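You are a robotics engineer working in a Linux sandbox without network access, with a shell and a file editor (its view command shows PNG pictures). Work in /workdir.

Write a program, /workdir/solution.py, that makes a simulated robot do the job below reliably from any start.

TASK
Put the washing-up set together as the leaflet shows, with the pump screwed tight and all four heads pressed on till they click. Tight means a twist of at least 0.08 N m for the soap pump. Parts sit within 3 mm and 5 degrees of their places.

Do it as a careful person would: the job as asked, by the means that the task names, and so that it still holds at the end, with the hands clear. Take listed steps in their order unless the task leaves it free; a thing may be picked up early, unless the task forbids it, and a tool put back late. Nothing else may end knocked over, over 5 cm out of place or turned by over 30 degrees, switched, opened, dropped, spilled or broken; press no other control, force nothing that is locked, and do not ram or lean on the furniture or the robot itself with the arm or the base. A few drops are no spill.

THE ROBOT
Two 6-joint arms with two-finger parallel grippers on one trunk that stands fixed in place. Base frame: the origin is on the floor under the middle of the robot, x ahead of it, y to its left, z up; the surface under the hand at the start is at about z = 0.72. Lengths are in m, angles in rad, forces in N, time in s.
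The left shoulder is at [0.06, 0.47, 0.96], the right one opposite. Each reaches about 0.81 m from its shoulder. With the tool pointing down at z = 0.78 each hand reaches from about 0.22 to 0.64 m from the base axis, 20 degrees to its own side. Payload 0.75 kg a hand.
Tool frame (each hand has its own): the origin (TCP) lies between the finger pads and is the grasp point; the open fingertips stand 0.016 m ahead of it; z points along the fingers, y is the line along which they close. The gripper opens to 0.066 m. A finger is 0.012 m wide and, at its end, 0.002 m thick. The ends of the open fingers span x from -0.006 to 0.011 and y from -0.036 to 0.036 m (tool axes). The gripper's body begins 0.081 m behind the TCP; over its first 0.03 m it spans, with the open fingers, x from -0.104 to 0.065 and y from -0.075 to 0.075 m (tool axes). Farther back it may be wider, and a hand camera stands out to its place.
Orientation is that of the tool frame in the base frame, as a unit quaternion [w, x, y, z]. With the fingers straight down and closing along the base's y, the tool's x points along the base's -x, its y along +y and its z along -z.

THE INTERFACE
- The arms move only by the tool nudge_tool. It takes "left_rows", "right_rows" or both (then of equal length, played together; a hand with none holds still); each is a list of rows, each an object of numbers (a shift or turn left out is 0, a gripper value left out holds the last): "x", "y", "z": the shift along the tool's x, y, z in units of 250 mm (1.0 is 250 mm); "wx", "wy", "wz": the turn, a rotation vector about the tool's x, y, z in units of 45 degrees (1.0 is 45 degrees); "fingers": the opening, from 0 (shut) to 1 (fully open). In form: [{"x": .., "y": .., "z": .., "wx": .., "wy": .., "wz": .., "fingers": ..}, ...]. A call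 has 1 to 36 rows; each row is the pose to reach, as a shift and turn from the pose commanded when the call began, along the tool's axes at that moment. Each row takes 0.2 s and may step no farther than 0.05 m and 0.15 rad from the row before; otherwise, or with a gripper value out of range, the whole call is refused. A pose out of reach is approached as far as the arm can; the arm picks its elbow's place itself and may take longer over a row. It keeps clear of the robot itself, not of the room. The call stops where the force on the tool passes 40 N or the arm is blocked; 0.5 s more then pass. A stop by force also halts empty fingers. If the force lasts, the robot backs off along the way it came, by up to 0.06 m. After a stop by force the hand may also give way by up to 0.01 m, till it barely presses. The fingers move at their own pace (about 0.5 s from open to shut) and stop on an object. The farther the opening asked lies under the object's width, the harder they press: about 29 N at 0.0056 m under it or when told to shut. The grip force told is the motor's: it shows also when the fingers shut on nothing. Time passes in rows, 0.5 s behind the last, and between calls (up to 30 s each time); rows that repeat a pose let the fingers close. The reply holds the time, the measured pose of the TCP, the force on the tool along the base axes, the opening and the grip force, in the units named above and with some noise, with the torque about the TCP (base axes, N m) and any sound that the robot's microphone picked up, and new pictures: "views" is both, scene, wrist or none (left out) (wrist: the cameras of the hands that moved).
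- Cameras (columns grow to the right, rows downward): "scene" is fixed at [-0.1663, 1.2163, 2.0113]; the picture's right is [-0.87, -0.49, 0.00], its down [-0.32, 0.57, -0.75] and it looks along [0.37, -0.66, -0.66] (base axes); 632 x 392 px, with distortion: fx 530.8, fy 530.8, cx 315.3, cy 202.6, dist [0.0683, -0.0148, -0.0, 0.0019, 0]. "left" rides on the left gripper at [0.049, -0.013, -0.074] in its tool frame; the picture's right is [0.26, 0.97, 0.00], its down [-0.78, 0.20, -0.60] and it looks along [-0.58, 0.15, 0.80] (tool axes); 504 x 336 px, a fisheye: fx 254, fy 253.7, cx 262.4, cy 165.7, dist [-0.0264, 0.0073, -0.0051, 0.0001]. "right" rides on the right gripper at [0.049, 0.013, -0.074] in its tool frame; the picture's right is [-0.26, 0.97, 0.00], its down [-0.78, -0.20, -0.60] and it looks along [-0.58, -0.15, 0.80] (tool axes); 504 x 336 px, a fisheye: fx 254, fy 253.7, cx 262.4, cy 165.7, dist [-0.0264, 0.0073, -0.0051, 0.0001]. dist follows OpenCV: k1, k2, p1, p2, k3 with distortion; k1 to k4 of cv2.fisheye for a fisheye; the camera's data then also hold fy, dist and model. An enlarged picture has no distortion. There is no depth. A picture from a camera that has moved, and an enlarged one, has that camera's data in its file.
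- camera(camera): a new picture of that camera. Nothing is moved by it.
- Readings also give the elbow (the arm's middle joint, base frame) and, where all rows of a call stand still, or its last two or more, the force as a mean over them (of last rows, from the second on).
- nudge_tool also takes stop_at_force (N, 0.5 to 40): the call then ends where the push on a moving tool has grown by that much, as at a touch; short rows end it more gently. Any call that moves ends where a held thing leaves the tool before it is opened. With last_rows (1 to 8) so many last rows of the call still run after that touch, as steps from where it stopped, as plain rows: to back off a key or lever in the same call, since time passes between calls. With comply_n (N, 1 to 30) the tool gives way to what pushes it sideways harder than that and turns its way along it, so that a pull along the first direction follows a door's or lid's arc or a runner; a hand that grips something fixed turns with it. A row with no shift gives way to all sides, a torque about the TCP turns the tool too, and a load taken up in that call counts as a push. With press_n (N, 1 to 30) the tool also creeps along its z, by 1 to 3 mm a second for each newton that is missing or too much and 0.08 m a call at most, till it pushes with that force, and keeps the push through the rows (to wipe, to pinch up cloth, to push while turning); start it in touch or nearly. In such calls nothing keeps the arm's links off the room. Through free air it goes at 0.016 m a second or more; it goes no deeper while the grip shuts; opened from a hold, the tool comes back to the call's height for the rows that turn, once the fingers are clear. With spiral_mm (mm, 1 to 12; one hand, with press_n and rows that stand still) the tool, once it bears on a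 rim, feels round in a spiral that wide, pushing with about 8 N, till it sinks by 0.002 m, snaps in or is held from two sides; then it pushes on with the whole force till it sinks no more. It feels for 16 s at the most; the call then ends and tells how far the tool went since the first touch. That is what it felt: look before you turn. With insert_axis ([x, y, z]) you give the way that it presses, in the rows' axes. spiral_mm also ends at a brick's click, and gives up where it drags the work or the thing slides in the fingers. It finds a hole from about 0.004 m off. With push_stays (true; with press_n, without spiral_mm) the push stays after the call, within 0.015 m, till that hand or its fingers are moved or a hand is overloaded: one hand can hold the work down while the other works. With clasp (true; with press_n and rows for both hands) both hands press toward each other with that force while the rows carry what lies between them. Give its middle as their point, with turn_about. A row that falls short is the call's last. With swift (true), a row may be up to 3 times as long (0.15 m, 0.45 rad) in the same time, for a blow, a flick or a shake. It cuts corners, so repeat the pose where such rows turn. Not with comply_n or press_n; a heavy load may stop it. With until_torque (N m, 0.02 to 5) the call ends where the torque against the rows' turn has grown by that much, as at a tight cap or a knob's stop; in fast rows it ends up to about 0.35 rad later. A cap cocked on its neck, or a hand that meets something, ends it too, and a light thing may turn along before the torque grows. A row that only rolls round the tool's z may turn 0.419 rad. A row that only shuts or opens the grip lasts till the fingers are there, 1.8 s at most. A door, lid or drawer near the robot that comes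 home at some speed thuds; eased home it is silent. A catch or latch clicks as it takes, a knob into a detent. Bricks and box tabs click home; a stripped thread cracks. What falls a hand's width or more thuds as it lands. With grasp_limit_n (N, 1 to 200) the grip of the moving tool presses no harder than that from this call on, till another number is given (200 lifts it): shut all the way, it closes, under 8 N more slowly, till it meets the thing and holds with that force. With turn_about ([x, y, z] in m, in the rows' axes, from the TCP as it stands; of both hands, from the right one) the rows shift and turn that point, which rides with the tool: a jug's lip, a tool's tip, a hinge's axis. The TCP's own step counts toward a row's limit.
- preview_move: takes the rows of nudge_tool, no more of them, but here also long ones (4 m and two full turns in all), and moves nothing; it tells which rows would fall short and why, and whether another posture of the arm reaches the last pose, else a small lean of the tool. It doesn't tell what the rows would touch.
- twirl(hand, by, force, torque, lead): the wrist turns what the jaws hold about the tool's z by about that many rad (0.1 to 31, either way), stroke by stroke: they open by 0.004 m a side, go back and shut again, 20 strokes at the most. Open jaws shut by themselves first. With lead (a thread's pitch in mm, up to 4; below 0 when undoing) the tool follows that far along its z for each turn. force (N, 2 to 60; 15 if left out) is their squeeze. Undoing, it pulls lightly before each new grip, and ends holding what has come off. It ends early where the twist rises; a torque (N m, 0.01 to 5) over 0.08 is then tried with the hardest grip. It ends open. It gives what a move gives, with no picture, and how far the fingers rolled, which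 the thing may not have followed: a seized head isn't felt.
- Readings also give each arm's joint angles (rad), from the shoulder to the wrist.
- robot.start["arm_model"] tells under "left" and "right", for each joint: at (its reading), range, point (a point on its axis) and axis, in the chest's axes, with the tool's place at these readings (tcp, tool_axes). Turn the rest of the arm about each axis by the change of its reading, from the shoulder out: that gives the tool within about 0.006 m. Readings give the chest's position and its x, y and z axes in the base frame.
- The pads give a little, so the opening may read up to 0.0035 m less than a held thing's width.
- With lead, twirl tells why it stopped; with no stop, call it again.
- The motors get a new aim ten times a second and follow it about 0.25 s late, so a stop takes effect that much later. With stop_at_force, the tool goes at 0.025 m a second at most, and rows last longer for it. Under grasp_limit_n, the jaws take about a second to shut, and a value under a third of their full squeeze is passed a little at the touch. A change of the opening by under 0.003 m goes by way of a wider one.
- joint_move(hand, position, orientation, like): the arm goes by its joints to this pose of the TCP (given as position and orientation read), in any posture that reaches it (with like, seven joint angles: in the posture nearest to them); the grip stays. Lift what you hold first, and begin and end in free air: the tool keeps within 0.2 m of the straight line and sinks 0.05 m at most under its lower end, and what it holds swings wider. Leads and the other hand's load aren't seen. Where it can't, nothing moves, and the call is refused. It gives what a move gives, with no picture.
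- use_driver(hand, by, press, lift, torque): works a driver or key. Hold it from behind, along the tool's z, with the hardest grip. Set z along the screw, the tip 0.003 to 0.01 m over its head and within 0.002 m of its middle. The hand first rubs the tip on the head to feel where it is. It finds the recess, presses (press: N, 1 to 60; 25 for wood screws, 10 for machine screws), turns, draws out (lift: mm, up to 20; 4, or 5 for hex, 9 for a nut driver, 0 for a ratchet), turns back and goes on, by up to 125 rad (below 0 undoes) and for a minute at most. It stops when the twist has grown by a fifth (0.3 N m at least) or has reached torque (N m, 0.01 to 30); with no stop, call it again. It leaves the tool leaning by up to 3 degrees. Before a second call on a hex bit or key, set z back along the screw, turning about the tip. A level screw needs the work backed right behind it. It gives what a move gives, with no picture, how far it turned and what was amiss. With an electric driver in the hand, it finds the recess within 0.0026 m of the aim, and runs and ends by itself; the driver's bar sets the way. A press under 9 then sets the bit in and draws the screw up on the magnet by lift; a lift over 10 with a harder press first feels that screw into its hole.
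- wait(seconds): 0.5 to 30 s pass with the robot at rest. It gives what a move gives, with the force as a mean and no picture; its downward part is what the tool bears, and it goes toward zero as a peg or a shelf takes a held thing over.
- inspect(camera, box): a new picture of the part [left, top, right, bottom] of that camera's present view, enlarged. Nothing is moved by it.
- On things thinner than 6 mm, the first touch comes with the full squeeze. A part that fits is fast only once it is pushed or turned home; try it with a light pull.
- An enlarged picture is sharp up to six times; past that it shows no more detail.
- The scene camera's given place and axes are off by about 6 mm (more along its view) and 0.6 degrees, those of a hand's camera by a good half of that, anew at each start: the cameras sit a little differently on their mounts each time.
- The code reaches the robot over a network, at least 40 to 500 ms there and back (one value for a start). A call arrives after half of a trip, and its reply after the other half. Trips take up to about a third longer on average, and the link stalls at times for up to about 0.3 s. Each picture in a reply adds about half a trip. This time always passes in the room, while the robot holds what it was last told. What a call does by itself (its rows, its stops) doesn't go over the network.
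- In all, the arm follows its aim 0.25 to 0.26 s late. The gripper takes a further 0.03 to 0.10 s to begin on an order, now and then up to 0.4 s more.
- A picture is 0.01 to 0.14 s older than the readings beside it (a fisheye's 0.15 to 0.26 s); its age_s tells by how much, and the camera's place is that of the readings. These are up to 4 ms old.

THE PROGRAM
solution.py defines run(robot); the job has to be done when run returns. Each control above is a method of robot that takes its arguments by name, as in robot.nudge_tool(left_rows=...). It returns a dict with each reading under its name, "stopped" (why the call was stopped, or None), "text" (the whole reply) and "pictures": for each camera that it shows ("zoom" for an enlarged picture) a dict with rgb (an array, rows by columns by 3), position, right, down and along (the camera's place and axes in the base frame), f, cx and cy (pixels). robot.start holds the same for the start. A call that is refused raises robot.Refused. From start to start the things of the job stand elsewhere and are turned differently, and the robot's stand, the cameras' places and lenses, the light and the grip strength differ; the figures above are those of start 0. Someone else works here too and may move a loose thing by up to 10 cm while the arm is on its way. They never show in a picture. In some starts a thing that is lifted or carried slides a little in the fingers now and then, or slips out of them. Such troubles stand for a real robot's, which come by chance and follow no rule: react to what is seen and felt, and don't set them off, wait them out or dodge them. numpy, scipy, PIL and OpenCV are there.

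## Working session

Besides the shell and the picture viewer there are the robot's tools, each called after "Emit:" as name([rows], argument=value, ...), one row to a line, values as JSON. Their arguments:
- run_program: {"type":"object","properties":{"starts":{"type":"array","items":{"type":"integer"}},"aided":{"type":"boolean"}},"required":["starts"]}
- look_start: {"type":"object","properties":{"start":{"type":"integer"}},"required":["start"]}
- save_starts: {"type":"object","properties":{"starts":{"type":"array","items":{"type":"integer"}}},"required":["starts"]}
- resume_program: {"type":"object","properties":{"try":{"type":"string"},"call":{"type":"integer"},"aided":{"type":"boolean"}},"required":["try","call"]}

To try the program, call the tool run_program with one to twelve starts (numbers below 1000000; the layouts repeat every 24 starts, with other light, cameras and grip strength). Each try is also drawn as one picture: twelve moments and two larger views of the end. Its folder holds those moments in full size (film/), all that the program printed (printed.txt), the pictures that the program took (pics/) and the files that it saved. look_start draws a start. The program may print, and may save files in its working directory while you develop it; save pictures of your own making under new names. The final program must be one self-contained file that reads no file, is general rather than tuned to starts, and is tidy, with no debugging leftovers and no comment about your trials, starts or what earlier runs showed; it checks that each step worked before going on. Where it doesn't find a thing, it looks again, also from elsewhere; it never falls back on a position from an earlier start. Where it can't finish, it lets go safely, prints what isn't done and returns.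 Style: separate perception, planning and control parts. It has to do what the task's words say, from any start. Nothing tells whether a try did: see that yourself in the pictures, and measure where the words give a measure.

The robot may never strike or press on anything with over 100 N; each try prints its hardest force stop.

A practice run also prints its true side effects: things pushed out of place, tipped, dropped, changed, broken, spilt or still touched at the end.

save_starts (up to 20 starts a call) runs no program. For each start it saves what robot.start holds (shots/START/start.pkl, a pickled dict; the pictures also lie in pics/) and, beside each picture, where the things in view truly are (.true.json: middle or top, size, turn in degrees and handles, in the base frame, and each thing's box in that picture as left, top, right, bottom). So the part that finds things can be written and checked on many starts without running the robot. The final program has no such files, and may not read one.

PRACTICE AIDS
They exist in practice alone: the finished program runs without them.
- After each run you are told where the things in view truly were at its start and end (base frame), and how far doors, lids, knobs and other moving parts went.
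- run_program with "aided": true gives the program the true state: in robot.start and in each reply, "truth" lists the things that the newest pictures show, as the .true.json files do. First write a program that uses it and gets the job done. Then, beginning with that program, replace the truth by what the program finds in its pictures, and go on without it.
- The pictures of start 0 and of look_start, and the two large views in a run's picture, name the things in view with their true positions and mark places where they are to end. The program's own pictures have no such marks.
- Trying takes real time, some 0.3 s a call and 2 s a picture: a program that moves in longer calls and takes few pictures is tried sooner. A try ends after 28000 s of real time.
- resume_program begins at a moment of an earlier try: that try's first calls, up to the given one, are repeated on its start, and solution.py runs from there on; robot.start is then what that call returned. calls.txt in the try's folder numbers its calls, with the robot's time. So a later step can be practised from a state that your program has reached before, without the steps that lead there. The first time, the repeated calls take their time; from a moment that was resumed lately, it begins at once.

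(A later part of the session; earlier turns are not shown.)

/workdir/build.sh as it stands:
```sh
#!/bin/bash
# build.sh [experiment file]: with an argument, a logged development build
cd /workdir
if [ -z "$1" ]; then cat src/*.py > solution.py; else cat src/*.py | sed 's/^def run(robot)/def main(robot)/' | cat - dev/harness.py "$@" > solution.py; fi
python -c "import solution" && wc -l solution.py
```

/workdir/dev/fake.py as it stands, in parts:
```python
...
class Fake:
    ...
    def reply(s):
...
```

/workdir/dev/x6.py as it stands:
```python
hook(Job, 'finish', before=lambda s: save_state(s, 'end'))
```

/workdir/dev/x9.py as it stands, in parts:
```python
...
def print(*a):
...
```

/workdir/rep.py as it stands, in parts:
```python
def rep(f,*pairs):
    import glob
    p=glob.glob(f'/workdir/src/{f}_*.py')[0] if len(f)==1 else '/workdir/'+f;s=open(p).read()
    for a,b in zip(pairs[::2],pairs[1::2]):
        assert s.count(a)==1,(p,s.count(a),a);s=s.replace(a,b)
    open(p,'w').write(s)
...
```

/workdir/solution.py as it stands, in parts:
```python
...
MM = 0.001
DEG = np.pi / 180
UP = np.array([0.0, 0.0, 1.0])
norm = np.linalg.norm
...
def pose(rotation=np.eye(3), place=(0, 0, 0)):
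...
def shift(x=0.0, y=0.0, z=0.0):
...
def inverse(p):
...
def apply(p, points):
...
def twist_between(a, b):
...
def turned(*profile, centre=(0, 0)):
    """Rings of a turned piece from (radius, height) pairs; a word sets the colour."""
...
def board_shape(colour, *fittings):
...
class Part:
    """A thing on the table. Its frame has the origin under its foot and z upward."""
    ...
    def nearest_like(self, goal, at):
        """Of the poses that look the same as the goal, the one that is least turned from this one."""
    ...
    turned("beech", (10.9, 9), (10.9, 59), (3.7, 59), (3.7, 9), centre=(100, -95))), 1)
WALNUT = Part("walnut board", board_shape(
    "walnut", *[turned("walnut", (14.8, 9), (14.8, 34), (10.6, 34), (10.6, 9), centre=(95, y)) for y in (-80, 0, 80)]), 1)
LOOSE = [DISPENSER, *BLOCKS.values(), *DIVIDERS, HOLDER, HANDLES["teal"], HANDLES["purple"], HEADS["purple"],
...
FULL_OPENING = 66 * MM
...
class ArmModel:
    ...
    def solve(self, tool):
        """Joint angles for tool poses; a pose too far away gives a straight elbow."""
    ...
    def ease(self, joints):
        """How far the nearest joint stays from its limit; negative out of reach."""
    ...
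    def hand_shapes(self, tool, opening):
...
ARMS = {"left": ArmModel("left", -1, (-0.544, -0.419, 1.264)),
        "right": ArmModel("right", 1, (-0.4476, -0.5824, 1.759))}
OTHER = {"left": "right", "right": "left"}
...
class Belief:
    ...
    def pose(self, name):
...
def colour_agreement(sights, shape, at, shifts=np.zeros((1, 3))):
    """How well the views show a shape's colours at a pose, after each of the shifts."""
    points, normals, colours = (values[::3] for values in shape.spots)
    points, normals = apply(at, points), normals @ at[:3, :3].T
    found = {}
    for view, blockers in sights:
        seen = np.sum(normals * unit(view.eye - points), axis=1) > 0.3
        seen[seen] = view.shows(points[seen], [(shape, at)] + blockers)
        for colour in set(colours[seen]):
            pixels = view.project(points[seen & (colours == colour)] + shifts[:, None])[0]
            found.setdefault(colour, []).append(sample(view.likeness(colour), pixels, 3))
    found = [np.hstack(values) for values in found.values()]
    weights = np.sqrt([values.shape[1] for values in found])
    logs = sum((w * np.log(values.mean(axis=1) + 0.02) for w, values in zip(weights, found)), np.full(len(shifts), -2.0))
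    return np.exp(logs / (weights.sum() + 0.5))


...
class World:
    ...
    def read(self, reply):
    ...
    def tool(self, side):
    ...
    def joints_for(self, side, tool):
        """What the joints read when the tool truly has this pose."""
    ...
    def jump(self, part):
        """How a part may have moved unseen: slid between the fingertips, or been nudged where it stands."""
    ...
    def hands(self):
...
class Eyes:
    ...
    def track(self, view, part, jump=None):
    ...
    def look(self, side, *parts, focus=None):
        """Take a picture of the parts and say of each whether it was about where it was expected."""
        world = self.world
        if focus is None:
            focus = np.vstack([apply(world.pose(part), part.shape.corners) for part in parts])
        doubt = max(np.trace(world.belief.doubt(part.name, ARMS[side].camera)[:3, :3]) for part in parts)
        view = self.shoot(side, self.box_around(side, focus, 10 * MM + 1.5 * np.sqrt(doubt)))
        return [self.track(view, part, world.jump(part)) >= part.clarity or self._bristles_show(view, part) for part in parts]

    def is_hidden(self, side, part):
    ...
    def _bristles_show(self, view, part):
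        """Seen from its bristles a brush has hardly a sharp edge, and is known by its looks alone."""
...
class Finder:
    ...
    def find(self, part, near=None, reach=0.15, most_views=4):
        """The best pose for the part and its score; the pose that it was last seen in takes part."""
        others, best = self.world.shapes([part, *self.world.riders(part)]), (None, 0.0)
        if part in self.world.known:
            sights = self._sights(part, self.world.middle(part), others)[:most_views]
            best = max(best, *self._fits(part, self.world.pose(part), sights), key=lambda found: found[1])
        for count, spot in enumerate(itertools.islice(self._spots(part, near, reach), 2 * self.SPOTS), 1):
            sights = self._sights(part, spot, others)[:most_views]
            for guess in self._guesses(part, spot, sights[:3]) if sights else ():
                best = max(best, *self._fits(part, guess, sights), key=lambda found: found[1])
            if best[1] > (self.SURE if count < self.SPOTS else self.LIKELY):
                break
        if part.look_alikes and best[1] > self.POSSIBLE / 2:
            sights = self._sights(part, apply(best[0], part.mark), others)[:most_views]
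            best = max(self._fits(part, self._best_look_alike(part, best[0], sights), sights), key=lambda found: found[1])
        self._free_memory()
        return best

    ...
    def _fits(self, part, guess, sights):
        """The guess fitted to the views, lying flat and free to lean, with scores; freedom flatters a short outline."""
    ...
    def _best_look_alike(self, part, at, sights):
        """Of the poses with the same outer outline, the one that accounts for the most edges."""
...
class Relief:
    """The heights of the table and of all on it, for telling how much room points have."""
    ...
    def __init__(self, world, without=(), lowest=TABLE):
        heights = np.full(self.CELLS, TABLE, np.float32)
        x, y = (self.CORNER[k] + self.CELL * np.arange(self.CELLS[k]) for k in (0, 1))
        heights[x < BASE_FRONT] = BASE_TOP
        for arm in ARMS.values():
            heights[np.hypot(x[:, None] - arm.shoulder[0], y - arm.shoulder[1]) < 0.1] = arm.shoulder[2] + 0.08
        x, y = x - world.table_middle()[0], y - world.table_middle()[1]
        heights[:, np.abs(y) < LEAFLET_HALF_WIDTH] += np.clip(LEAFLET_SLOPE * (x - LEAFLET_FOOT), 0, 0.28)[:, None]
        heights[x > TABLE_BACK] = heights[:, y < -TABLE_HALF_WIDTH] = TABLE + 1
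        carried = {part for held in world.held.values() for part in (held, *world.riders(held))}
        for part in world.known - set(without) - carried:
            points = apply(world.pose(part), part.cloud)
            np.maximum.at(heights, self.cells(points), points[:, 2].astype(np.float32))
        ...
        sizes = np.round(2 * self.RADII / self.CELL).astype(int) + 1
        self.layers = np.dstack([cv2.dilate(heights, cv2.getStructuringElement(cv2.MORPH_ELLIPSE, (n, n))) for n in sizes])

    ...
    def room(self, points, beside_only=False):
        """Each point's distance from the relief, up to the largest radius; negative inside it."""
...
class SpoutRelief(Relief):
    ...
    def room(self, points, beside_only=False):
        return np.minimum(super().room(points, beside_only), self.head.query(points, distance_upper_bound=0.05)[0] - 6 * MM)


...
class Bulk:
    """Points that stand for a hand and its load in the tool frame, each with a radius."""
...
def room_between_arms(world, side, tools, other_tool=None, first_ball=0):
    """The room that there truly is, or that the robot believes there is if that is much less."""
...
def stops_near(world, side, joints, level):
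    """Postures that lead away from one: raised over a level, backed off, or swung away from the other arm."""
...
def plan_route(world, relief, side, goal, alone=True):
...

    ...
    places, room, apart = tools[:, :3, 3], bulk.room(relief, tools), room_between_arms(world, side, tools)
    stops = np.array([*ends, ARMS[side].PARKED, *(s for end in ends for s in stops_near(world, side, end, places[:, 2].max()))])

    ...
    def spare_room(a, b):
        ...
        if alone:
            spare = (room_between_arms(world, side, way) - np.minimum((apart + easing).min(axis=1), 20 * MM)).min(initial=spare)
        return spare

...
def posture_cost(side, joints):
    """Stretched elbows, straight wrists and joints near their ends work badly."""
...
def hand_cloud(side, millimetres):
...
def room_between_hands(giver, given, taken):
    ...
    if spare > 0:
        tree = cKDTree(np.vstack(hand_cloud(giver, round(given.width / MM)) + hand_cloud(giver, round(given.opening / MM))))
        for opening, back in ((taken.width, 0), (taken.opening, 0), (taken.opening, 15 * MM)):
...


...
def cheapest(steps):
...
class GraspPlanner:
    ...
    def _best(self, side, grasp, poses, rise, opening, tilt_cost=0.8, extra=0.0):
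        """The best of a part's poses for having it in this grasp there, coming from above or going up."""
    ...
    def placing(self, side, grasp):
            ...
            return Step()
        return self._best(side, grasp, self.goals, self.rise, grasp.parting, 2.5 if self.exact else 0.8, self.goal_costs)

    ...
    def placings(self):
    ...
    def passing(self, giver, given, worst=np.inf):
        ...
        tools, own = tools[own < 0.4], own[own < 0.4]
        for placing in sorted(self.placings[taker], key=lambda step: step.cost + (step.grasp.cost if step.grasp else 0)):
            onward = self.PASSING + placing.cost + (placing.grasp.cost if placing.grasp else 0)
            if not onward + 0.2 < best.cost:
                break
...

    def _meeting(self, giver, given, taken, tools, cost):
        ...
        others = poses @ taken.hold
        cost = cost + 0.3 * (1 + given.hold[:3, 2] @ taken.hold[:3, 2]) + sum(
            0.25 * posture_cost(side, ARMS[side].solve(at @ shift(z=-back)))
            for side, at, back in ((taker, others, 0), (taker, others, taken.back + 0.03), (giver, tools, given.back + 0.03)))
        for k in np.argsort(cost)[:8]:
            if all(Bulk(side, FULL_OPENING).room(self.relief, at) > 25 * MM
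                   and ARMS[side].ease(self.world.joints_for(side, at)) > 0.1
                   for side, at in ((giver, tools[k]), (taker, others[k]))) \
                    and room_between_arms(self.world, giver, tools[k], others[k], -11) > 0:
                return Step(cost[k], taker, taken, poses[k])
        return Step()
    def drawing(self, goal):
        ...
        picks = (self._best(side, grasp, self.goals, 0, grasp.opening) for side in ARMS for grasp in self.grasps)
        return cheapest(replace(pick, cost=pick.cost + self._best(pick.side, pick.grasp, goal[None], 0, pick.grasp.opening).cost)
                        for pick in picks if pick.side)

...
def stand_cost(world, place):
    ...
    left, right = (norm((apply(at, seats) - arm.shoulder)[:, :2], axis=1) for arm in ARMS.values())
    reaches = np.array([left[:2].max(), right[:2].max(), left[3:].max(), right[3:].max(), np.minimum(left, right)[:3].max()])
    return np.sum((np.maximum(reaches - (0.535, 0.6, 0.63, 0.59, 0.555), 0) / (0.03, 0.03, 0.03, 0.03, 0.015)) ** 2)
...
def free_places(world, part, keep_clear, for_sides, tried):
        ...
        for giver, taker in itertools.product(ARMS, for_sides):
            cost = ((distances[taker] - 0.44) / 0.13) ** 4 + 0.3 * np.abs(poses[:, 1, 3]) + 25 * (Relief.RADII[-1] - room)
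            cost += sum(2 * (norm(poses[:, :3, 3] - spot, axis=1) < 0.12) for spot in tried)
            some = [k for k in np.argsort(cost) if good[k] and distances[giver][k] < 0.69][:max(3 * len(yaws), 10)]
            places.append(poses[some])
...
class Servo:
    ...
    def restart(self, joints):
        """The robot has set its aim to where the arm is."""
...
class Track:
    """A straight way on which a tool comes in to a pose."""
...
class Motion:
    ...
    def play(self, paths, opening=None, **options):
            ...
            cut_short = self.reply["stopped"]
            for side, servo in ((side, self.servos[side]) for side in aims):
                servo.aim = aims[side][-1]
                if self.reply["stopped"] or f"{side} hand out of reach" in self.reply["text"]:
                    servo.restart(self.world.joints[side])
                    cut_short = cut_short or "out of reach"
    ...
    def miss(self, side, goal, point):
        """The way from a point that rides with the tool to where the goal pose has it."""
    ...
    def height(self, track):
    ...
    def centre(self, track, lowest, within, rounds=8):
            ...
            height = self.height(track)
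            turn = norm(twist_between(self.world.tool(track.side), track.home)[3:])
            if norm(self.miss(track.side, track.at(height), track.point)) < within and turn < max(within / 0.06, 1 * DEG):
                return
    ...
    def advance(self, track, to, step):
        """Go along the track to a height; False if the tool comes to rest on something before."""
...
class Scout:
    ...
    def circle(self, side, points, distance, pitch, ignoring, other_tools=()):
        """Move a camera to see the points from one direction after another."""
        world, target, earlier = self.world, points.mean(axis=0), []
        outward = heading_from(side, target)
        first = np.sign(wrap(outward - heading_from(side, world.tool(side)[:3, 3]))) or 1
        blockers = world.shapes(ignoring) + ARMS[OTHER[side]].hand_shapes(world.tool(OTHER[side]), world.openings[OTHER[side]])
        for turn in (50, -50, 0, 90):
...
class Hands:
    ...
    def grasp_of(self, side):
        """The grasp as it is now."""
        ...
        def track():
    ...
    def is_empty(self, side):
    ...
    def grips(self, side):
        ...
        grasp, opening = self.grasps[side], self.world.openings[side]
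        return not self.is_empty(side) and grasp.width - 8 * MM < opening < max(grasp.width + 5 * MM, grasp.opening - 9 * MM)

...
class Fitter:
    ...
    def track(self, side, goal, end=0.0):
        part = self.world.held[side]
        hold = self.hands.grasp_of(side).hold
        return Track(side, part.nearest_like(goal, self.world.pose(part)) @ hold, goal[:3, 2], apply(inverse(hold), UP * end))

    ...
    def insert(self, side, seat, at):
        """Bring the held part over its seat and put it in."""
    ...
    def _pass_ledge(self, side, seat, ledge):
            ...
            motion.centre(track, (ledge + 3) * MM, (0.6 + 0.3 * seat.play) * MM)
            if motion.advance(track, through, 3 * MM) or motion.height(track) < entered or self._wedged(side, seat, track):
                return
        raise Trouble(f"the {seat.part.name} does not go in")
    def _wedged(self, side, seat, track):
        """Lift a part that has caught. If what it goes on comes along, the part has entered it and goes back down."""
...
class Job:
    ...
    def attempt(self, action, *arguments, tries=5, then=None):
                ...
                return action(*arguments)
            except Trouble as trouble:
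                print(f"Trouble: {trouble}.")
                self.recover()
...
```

```bash
cd /workdir && cat rep.py && cp -r src tmp/src_before_tidy && cat > tmp/tidy.py <<'EOF'
import sys; sys.path.insert(0,'/workdir')
from rep import *
rep('c','''WALNUT = Part("walnut board", board_shape(
    "walnut", *[turned("walnut", (14.8, 9), (14.8, 34), (10.6, 34), (10.6, 9), centre=(95, y)) for y in (-80, 0, 80)]), 1)''',
'''WALNUT = Part("walnut board", board_shape("walnut", *[
    turned("walnut", (14.8, 9), (14.8, 34), (10.6, 34), (10.6, 9), centre=(95, y)) for y in (-80, 0, 80)]), 1)''')
rep('f','''    logs = sum((w * np.log(values.mean(axis=1) + 0.02) for w, values in zip(weights, found)), np.full(len(shifts), -2.0))
    return np.exp(logs / (weights.sum() + 0.5))''',
'''    logs = (weight * np.log(values.mean(axis=1) + 0.02) for weight, values in zip(weights, found))
    return np.exp(sum(logs, np.full(len(shifts), -2.0)) / (weights.sum() + 0.5))''')
rep('g','''        return [self.track(view, part, world.jump(part)) >= part.clarity or self._bristles_show(view, part) for part in parts]''',
'''        return [self.track(view, part, world.jump(part)) >= part.clarity or self._bristles_show(view, part)
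                for part in parts]''')
rep('h','''            best = max(self._fits(part, self._best_look_alike(part, best[0], sights), sights), key=lambda found: found[1])''',
'''            guess = self._best_look_alike(part, best[0], sights)
            best = max(self._fits(part, guess, sights), key=lambda found: found[1])''')
rep('i','''        self.layers = np.dstack([cv2.dilate(heights, cv2.getStructuringElement(cv2.MORPH_ELLIPSE, (n, n))) for n in sizes])''',
'''        discs = [cv2.getStructuringElement(cv2.MORPH_ELLIPSE, (size, size)) for size in sizes]
        self.layers = np.dstack([cv2.dilate(heights, disc) for disc in discs])''',
'''        return np.minimum(super().room(points, beside_only), self.head.query(points, distance_upper_bound=0.05)[0] - 6 * MM)''',
'''        from_head = self.head.query(points, distance_upper_bound=0.05)[0] - 6 * MM
        return np.minimum(super().room(points, beside_only), from_head)''',
'''    stops = np.array([*ends, ARMS[side].PARKED, *(s for end in ends for s in stops_near(world, side, end, places[:, 2].max()))])''',
'''    detours = [stop for end in ends for stop in stops_near(world, side, end, places[:, 2].max())]
    stops = np.array([*ends, ARMS[side].PARKED, *detours])''',
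'''            spare = (room_between_arms(world, side, way) - np.minimum((apart + easing).min(axis=1), 20 * MM)).min(initial=spare)''',
'''            needed = np.minimum((apart + easing).min(axis=1), 20 * MM)
            spare = (room_between_arms(world, side, way) - needed).min(initial=spare)''')
rep('j','''        tree = cKDTree(np.vstack(hand_cloud(giver, round(given.width / MM)) + hand_cloud(giver, round(given.opening / MM))))''',
'''        shut, opened = (hand_cloud(giver, round(opening / MM)) for opening in (given.width, given.opening))
        tree = cKDTree(np.vstack(shut + opened))''',
'''        return self._best(side, grasp, self.goals, self.rise, grasp.parting, 2.5 if self.exact else 0.8, self.goal_costs)''',
'''        tilt_cost = 2.5 if self.exact else 0.8
        return self._best(side, grasp, self.goals, self.rise, grasp.parting, tilt_cost, self.goal_costs)''',
'''        for placing in sorted(self.placings[taker], key=lambda step: step.cost + (step.grasp.cost if step.grasp else 0)):
            onward = self.PASSING + placing.cost + (placing.grasp.cost if placing.grasp else 0)
''',
'''        placings = [step for step in self.placings[taker] if step.side]
        for placing in sorted(placings, key=lambda step: step.cost + step.grasp.cost):
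            onward = self.PASSING + placing.cost + placing.grasp.cost
''',
'''        cost = cost + 0.3 * (1 + given.hold[:3, 2] @ taken.hold[:3, 2]) + sum(
            0.25 * posture_cost(side, ARMS[side].solve(at @ shift(z=-back)))
            for side, at, back in ((taker, others, 0), (taker, others, taken.back + 0.03), (giver, tools, given.back + 0.03)))
        for k in np.argsort(cost)[:8]:
            if all(Bulk(side, FULL_OPENING).room(self.relief, at) > 25 * MM
                   and ARMS[side].ease(self.world.joints_for(side, at)) > 0.1
                   for side, at in ((giver, tools[k]), (taker, others[k]))) \\
                    and room_between_arms(self.world, giver, tools[k], others[k], -11) > 0:
''',
'''        stations = (taker, others, 0), (taker, others, taken.back + 0.03), (giver, tools, given.back + 0.03)
        cost = cost + 0.3 * (1 + given.hold[:3, 2] @ taken.hold[:3, 2]) + sum(
            0.25 * posture_cost(side, ARMS[side].solve(at @ shift(z=-back))) for side, at, back in stations)
        for k in np.argsort(cost)[:8]:
            at_ease = all(Bulk(side, FULL_OPENING).room(self.relief, at) > 25 * MM
                          and ARMS[side].ease(self.world.joints_for(side, at)) > 0.1
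                          for side, at in ((giver, tools[k]), (taker, others[k])))
            if at_ease and room_between_arms(self.world, giver, tools[k], others[k], -11) > 0:
''',
'''        return cheapest(replace(pick, cost=pick.cost + self._best(pick.side, pick.grasp, goal[None], 0, pick.grasp.opening).cost)
                        for pick in picks if pick.side)''',
'''        ends = ((pick, self._best(pick.side, pick.grasp, goal[None], 0, pick.grasp.opening))
                for pick in picks if pick.side)
        return cheapest(replace(pick, cost=pick.cost + end.cost) for pick, end in ends)''',
'''    reaches = np.array([left[:2].max(), right[:2].max(), left[3:].max(), right[3:].max(), np.minimum(left, right)[:3].max()])''',
'''    either = np.minimum(left, right)
    reaches = np.array([left[:2].max(), right[:2].max(), left[3:].max(), right[3:].max(), either[:3].max()])''',
'''            cost = ((distances[taker] - 0.44) / 0.13) ** 4 + 0.3 * np.abs(poses[:, 1, 3]) + 25 * (Relief.RADII[-1] - room)
''',
'''            cost = ((distances[taker] - 0.44) / 0.13) ** 4 + 0.3 * np.abs(poses[:, 1, 3])
            cost += 25 * (Relief.RADII[-1] - room)
''')
rep('k','''            turn = norm(twist_between(self.world.tool(track.side), track.home)[3:])
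            if norm(self.miss(track.side, track.at(height), track.point)) < within and turn < max(within / 0.06, 1 * DEG):''',
'''            aside = norm(self.miss(track.side, track.at(height), track.point))
            turn = norm(twist_between(self.world.tool(track.side), track.home)[3:])
            if aside < within and turn < max(within / 0.06, 1 * DEG):''',
'''            for side, servo in ((side, self.servos[side]) for side in aims):
                servo.aim = aims[side][-1]
                if self.reply["stopped"] or f"{side} hand out of reach" in self.reply["text"]:
                    servo.restart(self.world.joints[side])''',
'''            for side in aims:
                self.servos[side].aim = aims[side][-1]
                if self.reply["stopped"] or f"{side} hand out of reach" in self.reply["text"]:
                    self.servos[side].restart(self.world.joints[side])''')
rep('l','''        world, target, earlier = self.world, points.mean(axis=0), []
''','''        world, other, target, earlier = self.world, OTHER[side], points.mean(axis=0), []
''','''ARMS[OTHER[side]].hand_shapes(world.tool(OTHER[side]), world.openings[OTHER[side]])''','''ARMS[other].hand_shapes(world.tool(other), world.openings[other])''')
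rep('m','''        return not self.is_empty(side) and grasp.width - 8 * MM < opening < max(grasp.width + 5 * MM, grasp.opening - 9 * MM)''',
'''        widest = max(grasp.width + 5 * MM, grasp.opening - 9 * MM)
        return not self.is_empty(side) and grasp.width - 8 * MM < opening < widest''')
rep('n','''        part = self.world.held[side]
        hold = self.hands.grasp_of(side).hold
        return Track(side, part.nearest_like(goal, self.world.pose(part)) @ hold, goal[:3, 2], apply(inverse(hold), UP * end))''',
'''        """The way on which the held part comes down to a pose, led by the point of its axis at this height."""
        part, hold = self.world.held[side], self.hands.grasp_of(side).hold
        home = part.nearest_like(goal, self.world.pose(part)) @ hold
        return Track(side, home, goal[:3, 2], apply(inverse(hold), UP * end))''',
'''            if motion.advance(track, through, 3 * MM) or motion.height(track) < entered or self._wedged(side, seat, track):
''','''            passed = motion.advance(track, through, 3 * MM) or motion.height(track) < entered
            if passed or self._wedged(side, seat, track):
''')
rep('o','''    except Trouble as trouble:
        print(f"Giving up''','''    except (Trouble, robot.Refused) as trouble:
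        print(f"Giving up''')
EOF
python tmp/tidy.py && ./build.sh && awk 'length>120 {print FILENAME": "FNR": "length}' src/*.py; python -m pyflakes solution.py 2>&1 | head; python -m pycodestyle --max-line-length=120 solution.py 2>&1 | head -5
```

```text
def rep(f,*pairs):
    import glob
    p=glob.glob(f'/workdir/src/{f}_*.py')[0] if len(f)==1 else '/workdir/'+f;s=open(p).read()
    for a,b in zip(pairs[::2],pairs[1::2]):
        assert s.count(a)==1,(p,s.count(a),a);s=s.replace(a,b)
    open(p,'w').write(s)
def cut(f,a,b,new):
    "replace from marker a up to (not including) marker b; b None = to the end"
    import glob
    p=glob.glob(f'/workdir/src/{f}_*.py')[0] if len(f)==1 else '/workdir/'+f;s=open(p).read()
    assert s.count(a)==1,(p,s.count(a),a);i=s.index(a);j=len(s) if b is None else s.index(b,i+1)
    open(p,'w').write(s[:i]+new+s[j:])
2946 solution.py
python3.13: No module named pyflakes
python3.13: No module named pycodestyle
```

```bash
cd /workdir && export LAY=10; ./build.sh dev/hooks.py dev/fakex.py dev/x6.py && python dev/fake.py $LAY 2>&1 | tail -5 | cut -c1-200; cat dev/sc.py; ls runs/037_start61
```

```text
3088 solution.py
The holder sits 2.9 mm and 0.0 degrees from its place.
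The blue block sits 2.3 mm and 0.2 degrees from its place.
The washing-up set is put together.
calls 1406 real 83 in calls 0 cpu 122 MB 200
# worst true errors per run (needs aided log or true_end text)
import sys,pickle,glob,os,re,numpy as np
G={'white sponge holder':[(0,-27,763,0,360)],'green divider':[(-11,-27,775,90,180),(28,-27,775,90,180)],'green soap dispenser':[(-39,-27,786,0,90)],'soap pump':[(-39,-27,807,0,0)],'pump head':[(-39,-37.4,864,0,360)],
'blue scouring block':[(47.5,-27,778,0,180)],'pink sponge block':[(8.5,-27,778,0,180)],'teal tipped brush handle':[(-65,45,795,0,0)],'orange tipped brush handle':[(0,45,795,0,0)],'purple tipped brush handle':[(65,45,795,0,0)],
'teal bottle brush head':[(-65,45,875,0,0)],'orange pot brush head':[(0,45,865.5,0,0)],'purple sponge head':[(65,45,873,0,0)]}
def score(T):
    S=T['stone sink stand'][0];a=np.radians(S['yaw']);R=np.array([[np.cos(a),np.sin(a)],[-np.sin(a),np.cos(a)]]);out=[]
    for n,gs in G.items():
        if n not in T: out.append((0,0,n+' unseen'));continue
        for g in gs:
            es=[]
            for t in T[n]:
                p=np.r_[R@np.subtract(t['centre'],S['centre'])[:2],t['centre'][2]]*1000
                y=abs((t['yaw']-S['yaw']-g[3]+g[4]/2)%g[4]-g[4]/2) if g[4] else 0;tl=t.get('tilt',0)
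                es.append((np.linalg.norm(p-g[:3]),np.hypot(y,min(tl,180-tl)),n+(' FLIP' if tl>90 else '')))
            out.append(min(es))
    return out
for pat in sys.argv[1:]:
  for d in sorted(glob.glob('/workdir/runs/'+pat),key=lambda d:(d.split('_')[0],int(d.split('start')[1]))):
    T={}
    for e in pickle.load(open(d+'/log.pkl','rb')):
        if e[0]=='call' and e[4].get('truth'):
            s={}
            for t in e[4]['truth']: s.setdefault(t['name'],[]).append(t)
            T.update({k:v for k,v in s.items() if len(v)>=len(T.get(k,[]))})
    o=score(T);print(os.path.basename(d),' | '.join(f'{e[2]} {e[0]:.1f}' for e in sorted(o)[::-1][:3]),'| angle %.0f'%max(e[1] for e in o),[e[2] for e in o if 'FLIP' in e[2] or 'unseen' in e[2]])
calls.txt
film
film.png
log.pkl
notes.txt
pics
printed.txt
solution.py
```

```bash
cd /workdir && ./build.sh && python - <<'EOF'
import ast,re,collections
s=open('solution.py').read(); t=ast.parse(s)
defs=set()
for n in ast.walk(t):
    if isinstance(n,(ast.FunctionDef,ast.ClassDef)): defs.add(n.name)
    if isinstance(n,ast.Name) and isinstance(n.ctx,ast.Store) and n.id.isupper(): defs.add(n.id)
    if isinstance(n,ast.Attribute) and isinstance(n.ctx,ast.Store): defs.add(n.attr)
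    if isinstance(n,(ast.Import,ast.ImportFrom)): defs|={a.asname or a.name for a in n.names}
c=collections.Counter(re.findall(r'\w+',s))
print('unused',[d for d in defs if c[d]<2])
for f in ast.walk(t):
    if isinstance(f,ast.FunctionDef):
        st={n.id for n in ast.walk(f) if isinstance(n,ast.Name) and isinstance(n.ctx,ast.Store)}|{a.arg for a in f.args.args}
        ld={n.id for n in ast.walk(f) if isinstance(n,ast.Name) and isinstance(n.ctx,ast.Load)}
        u=st-ld-{'_','self','cls'}
        if u: print(f.name,u)
print(re.findall(r'.*(?:truth|open\(|pickle|debug|TODO).*',s))
EOF
cp solution.py tmp/final_v1.py
```

```text
2946 solution.py
unused ['run']
_bedded {'sights'}
_heights {'part'}
_attitudes {'turns'}
_bedded {'spot'}
[]
```

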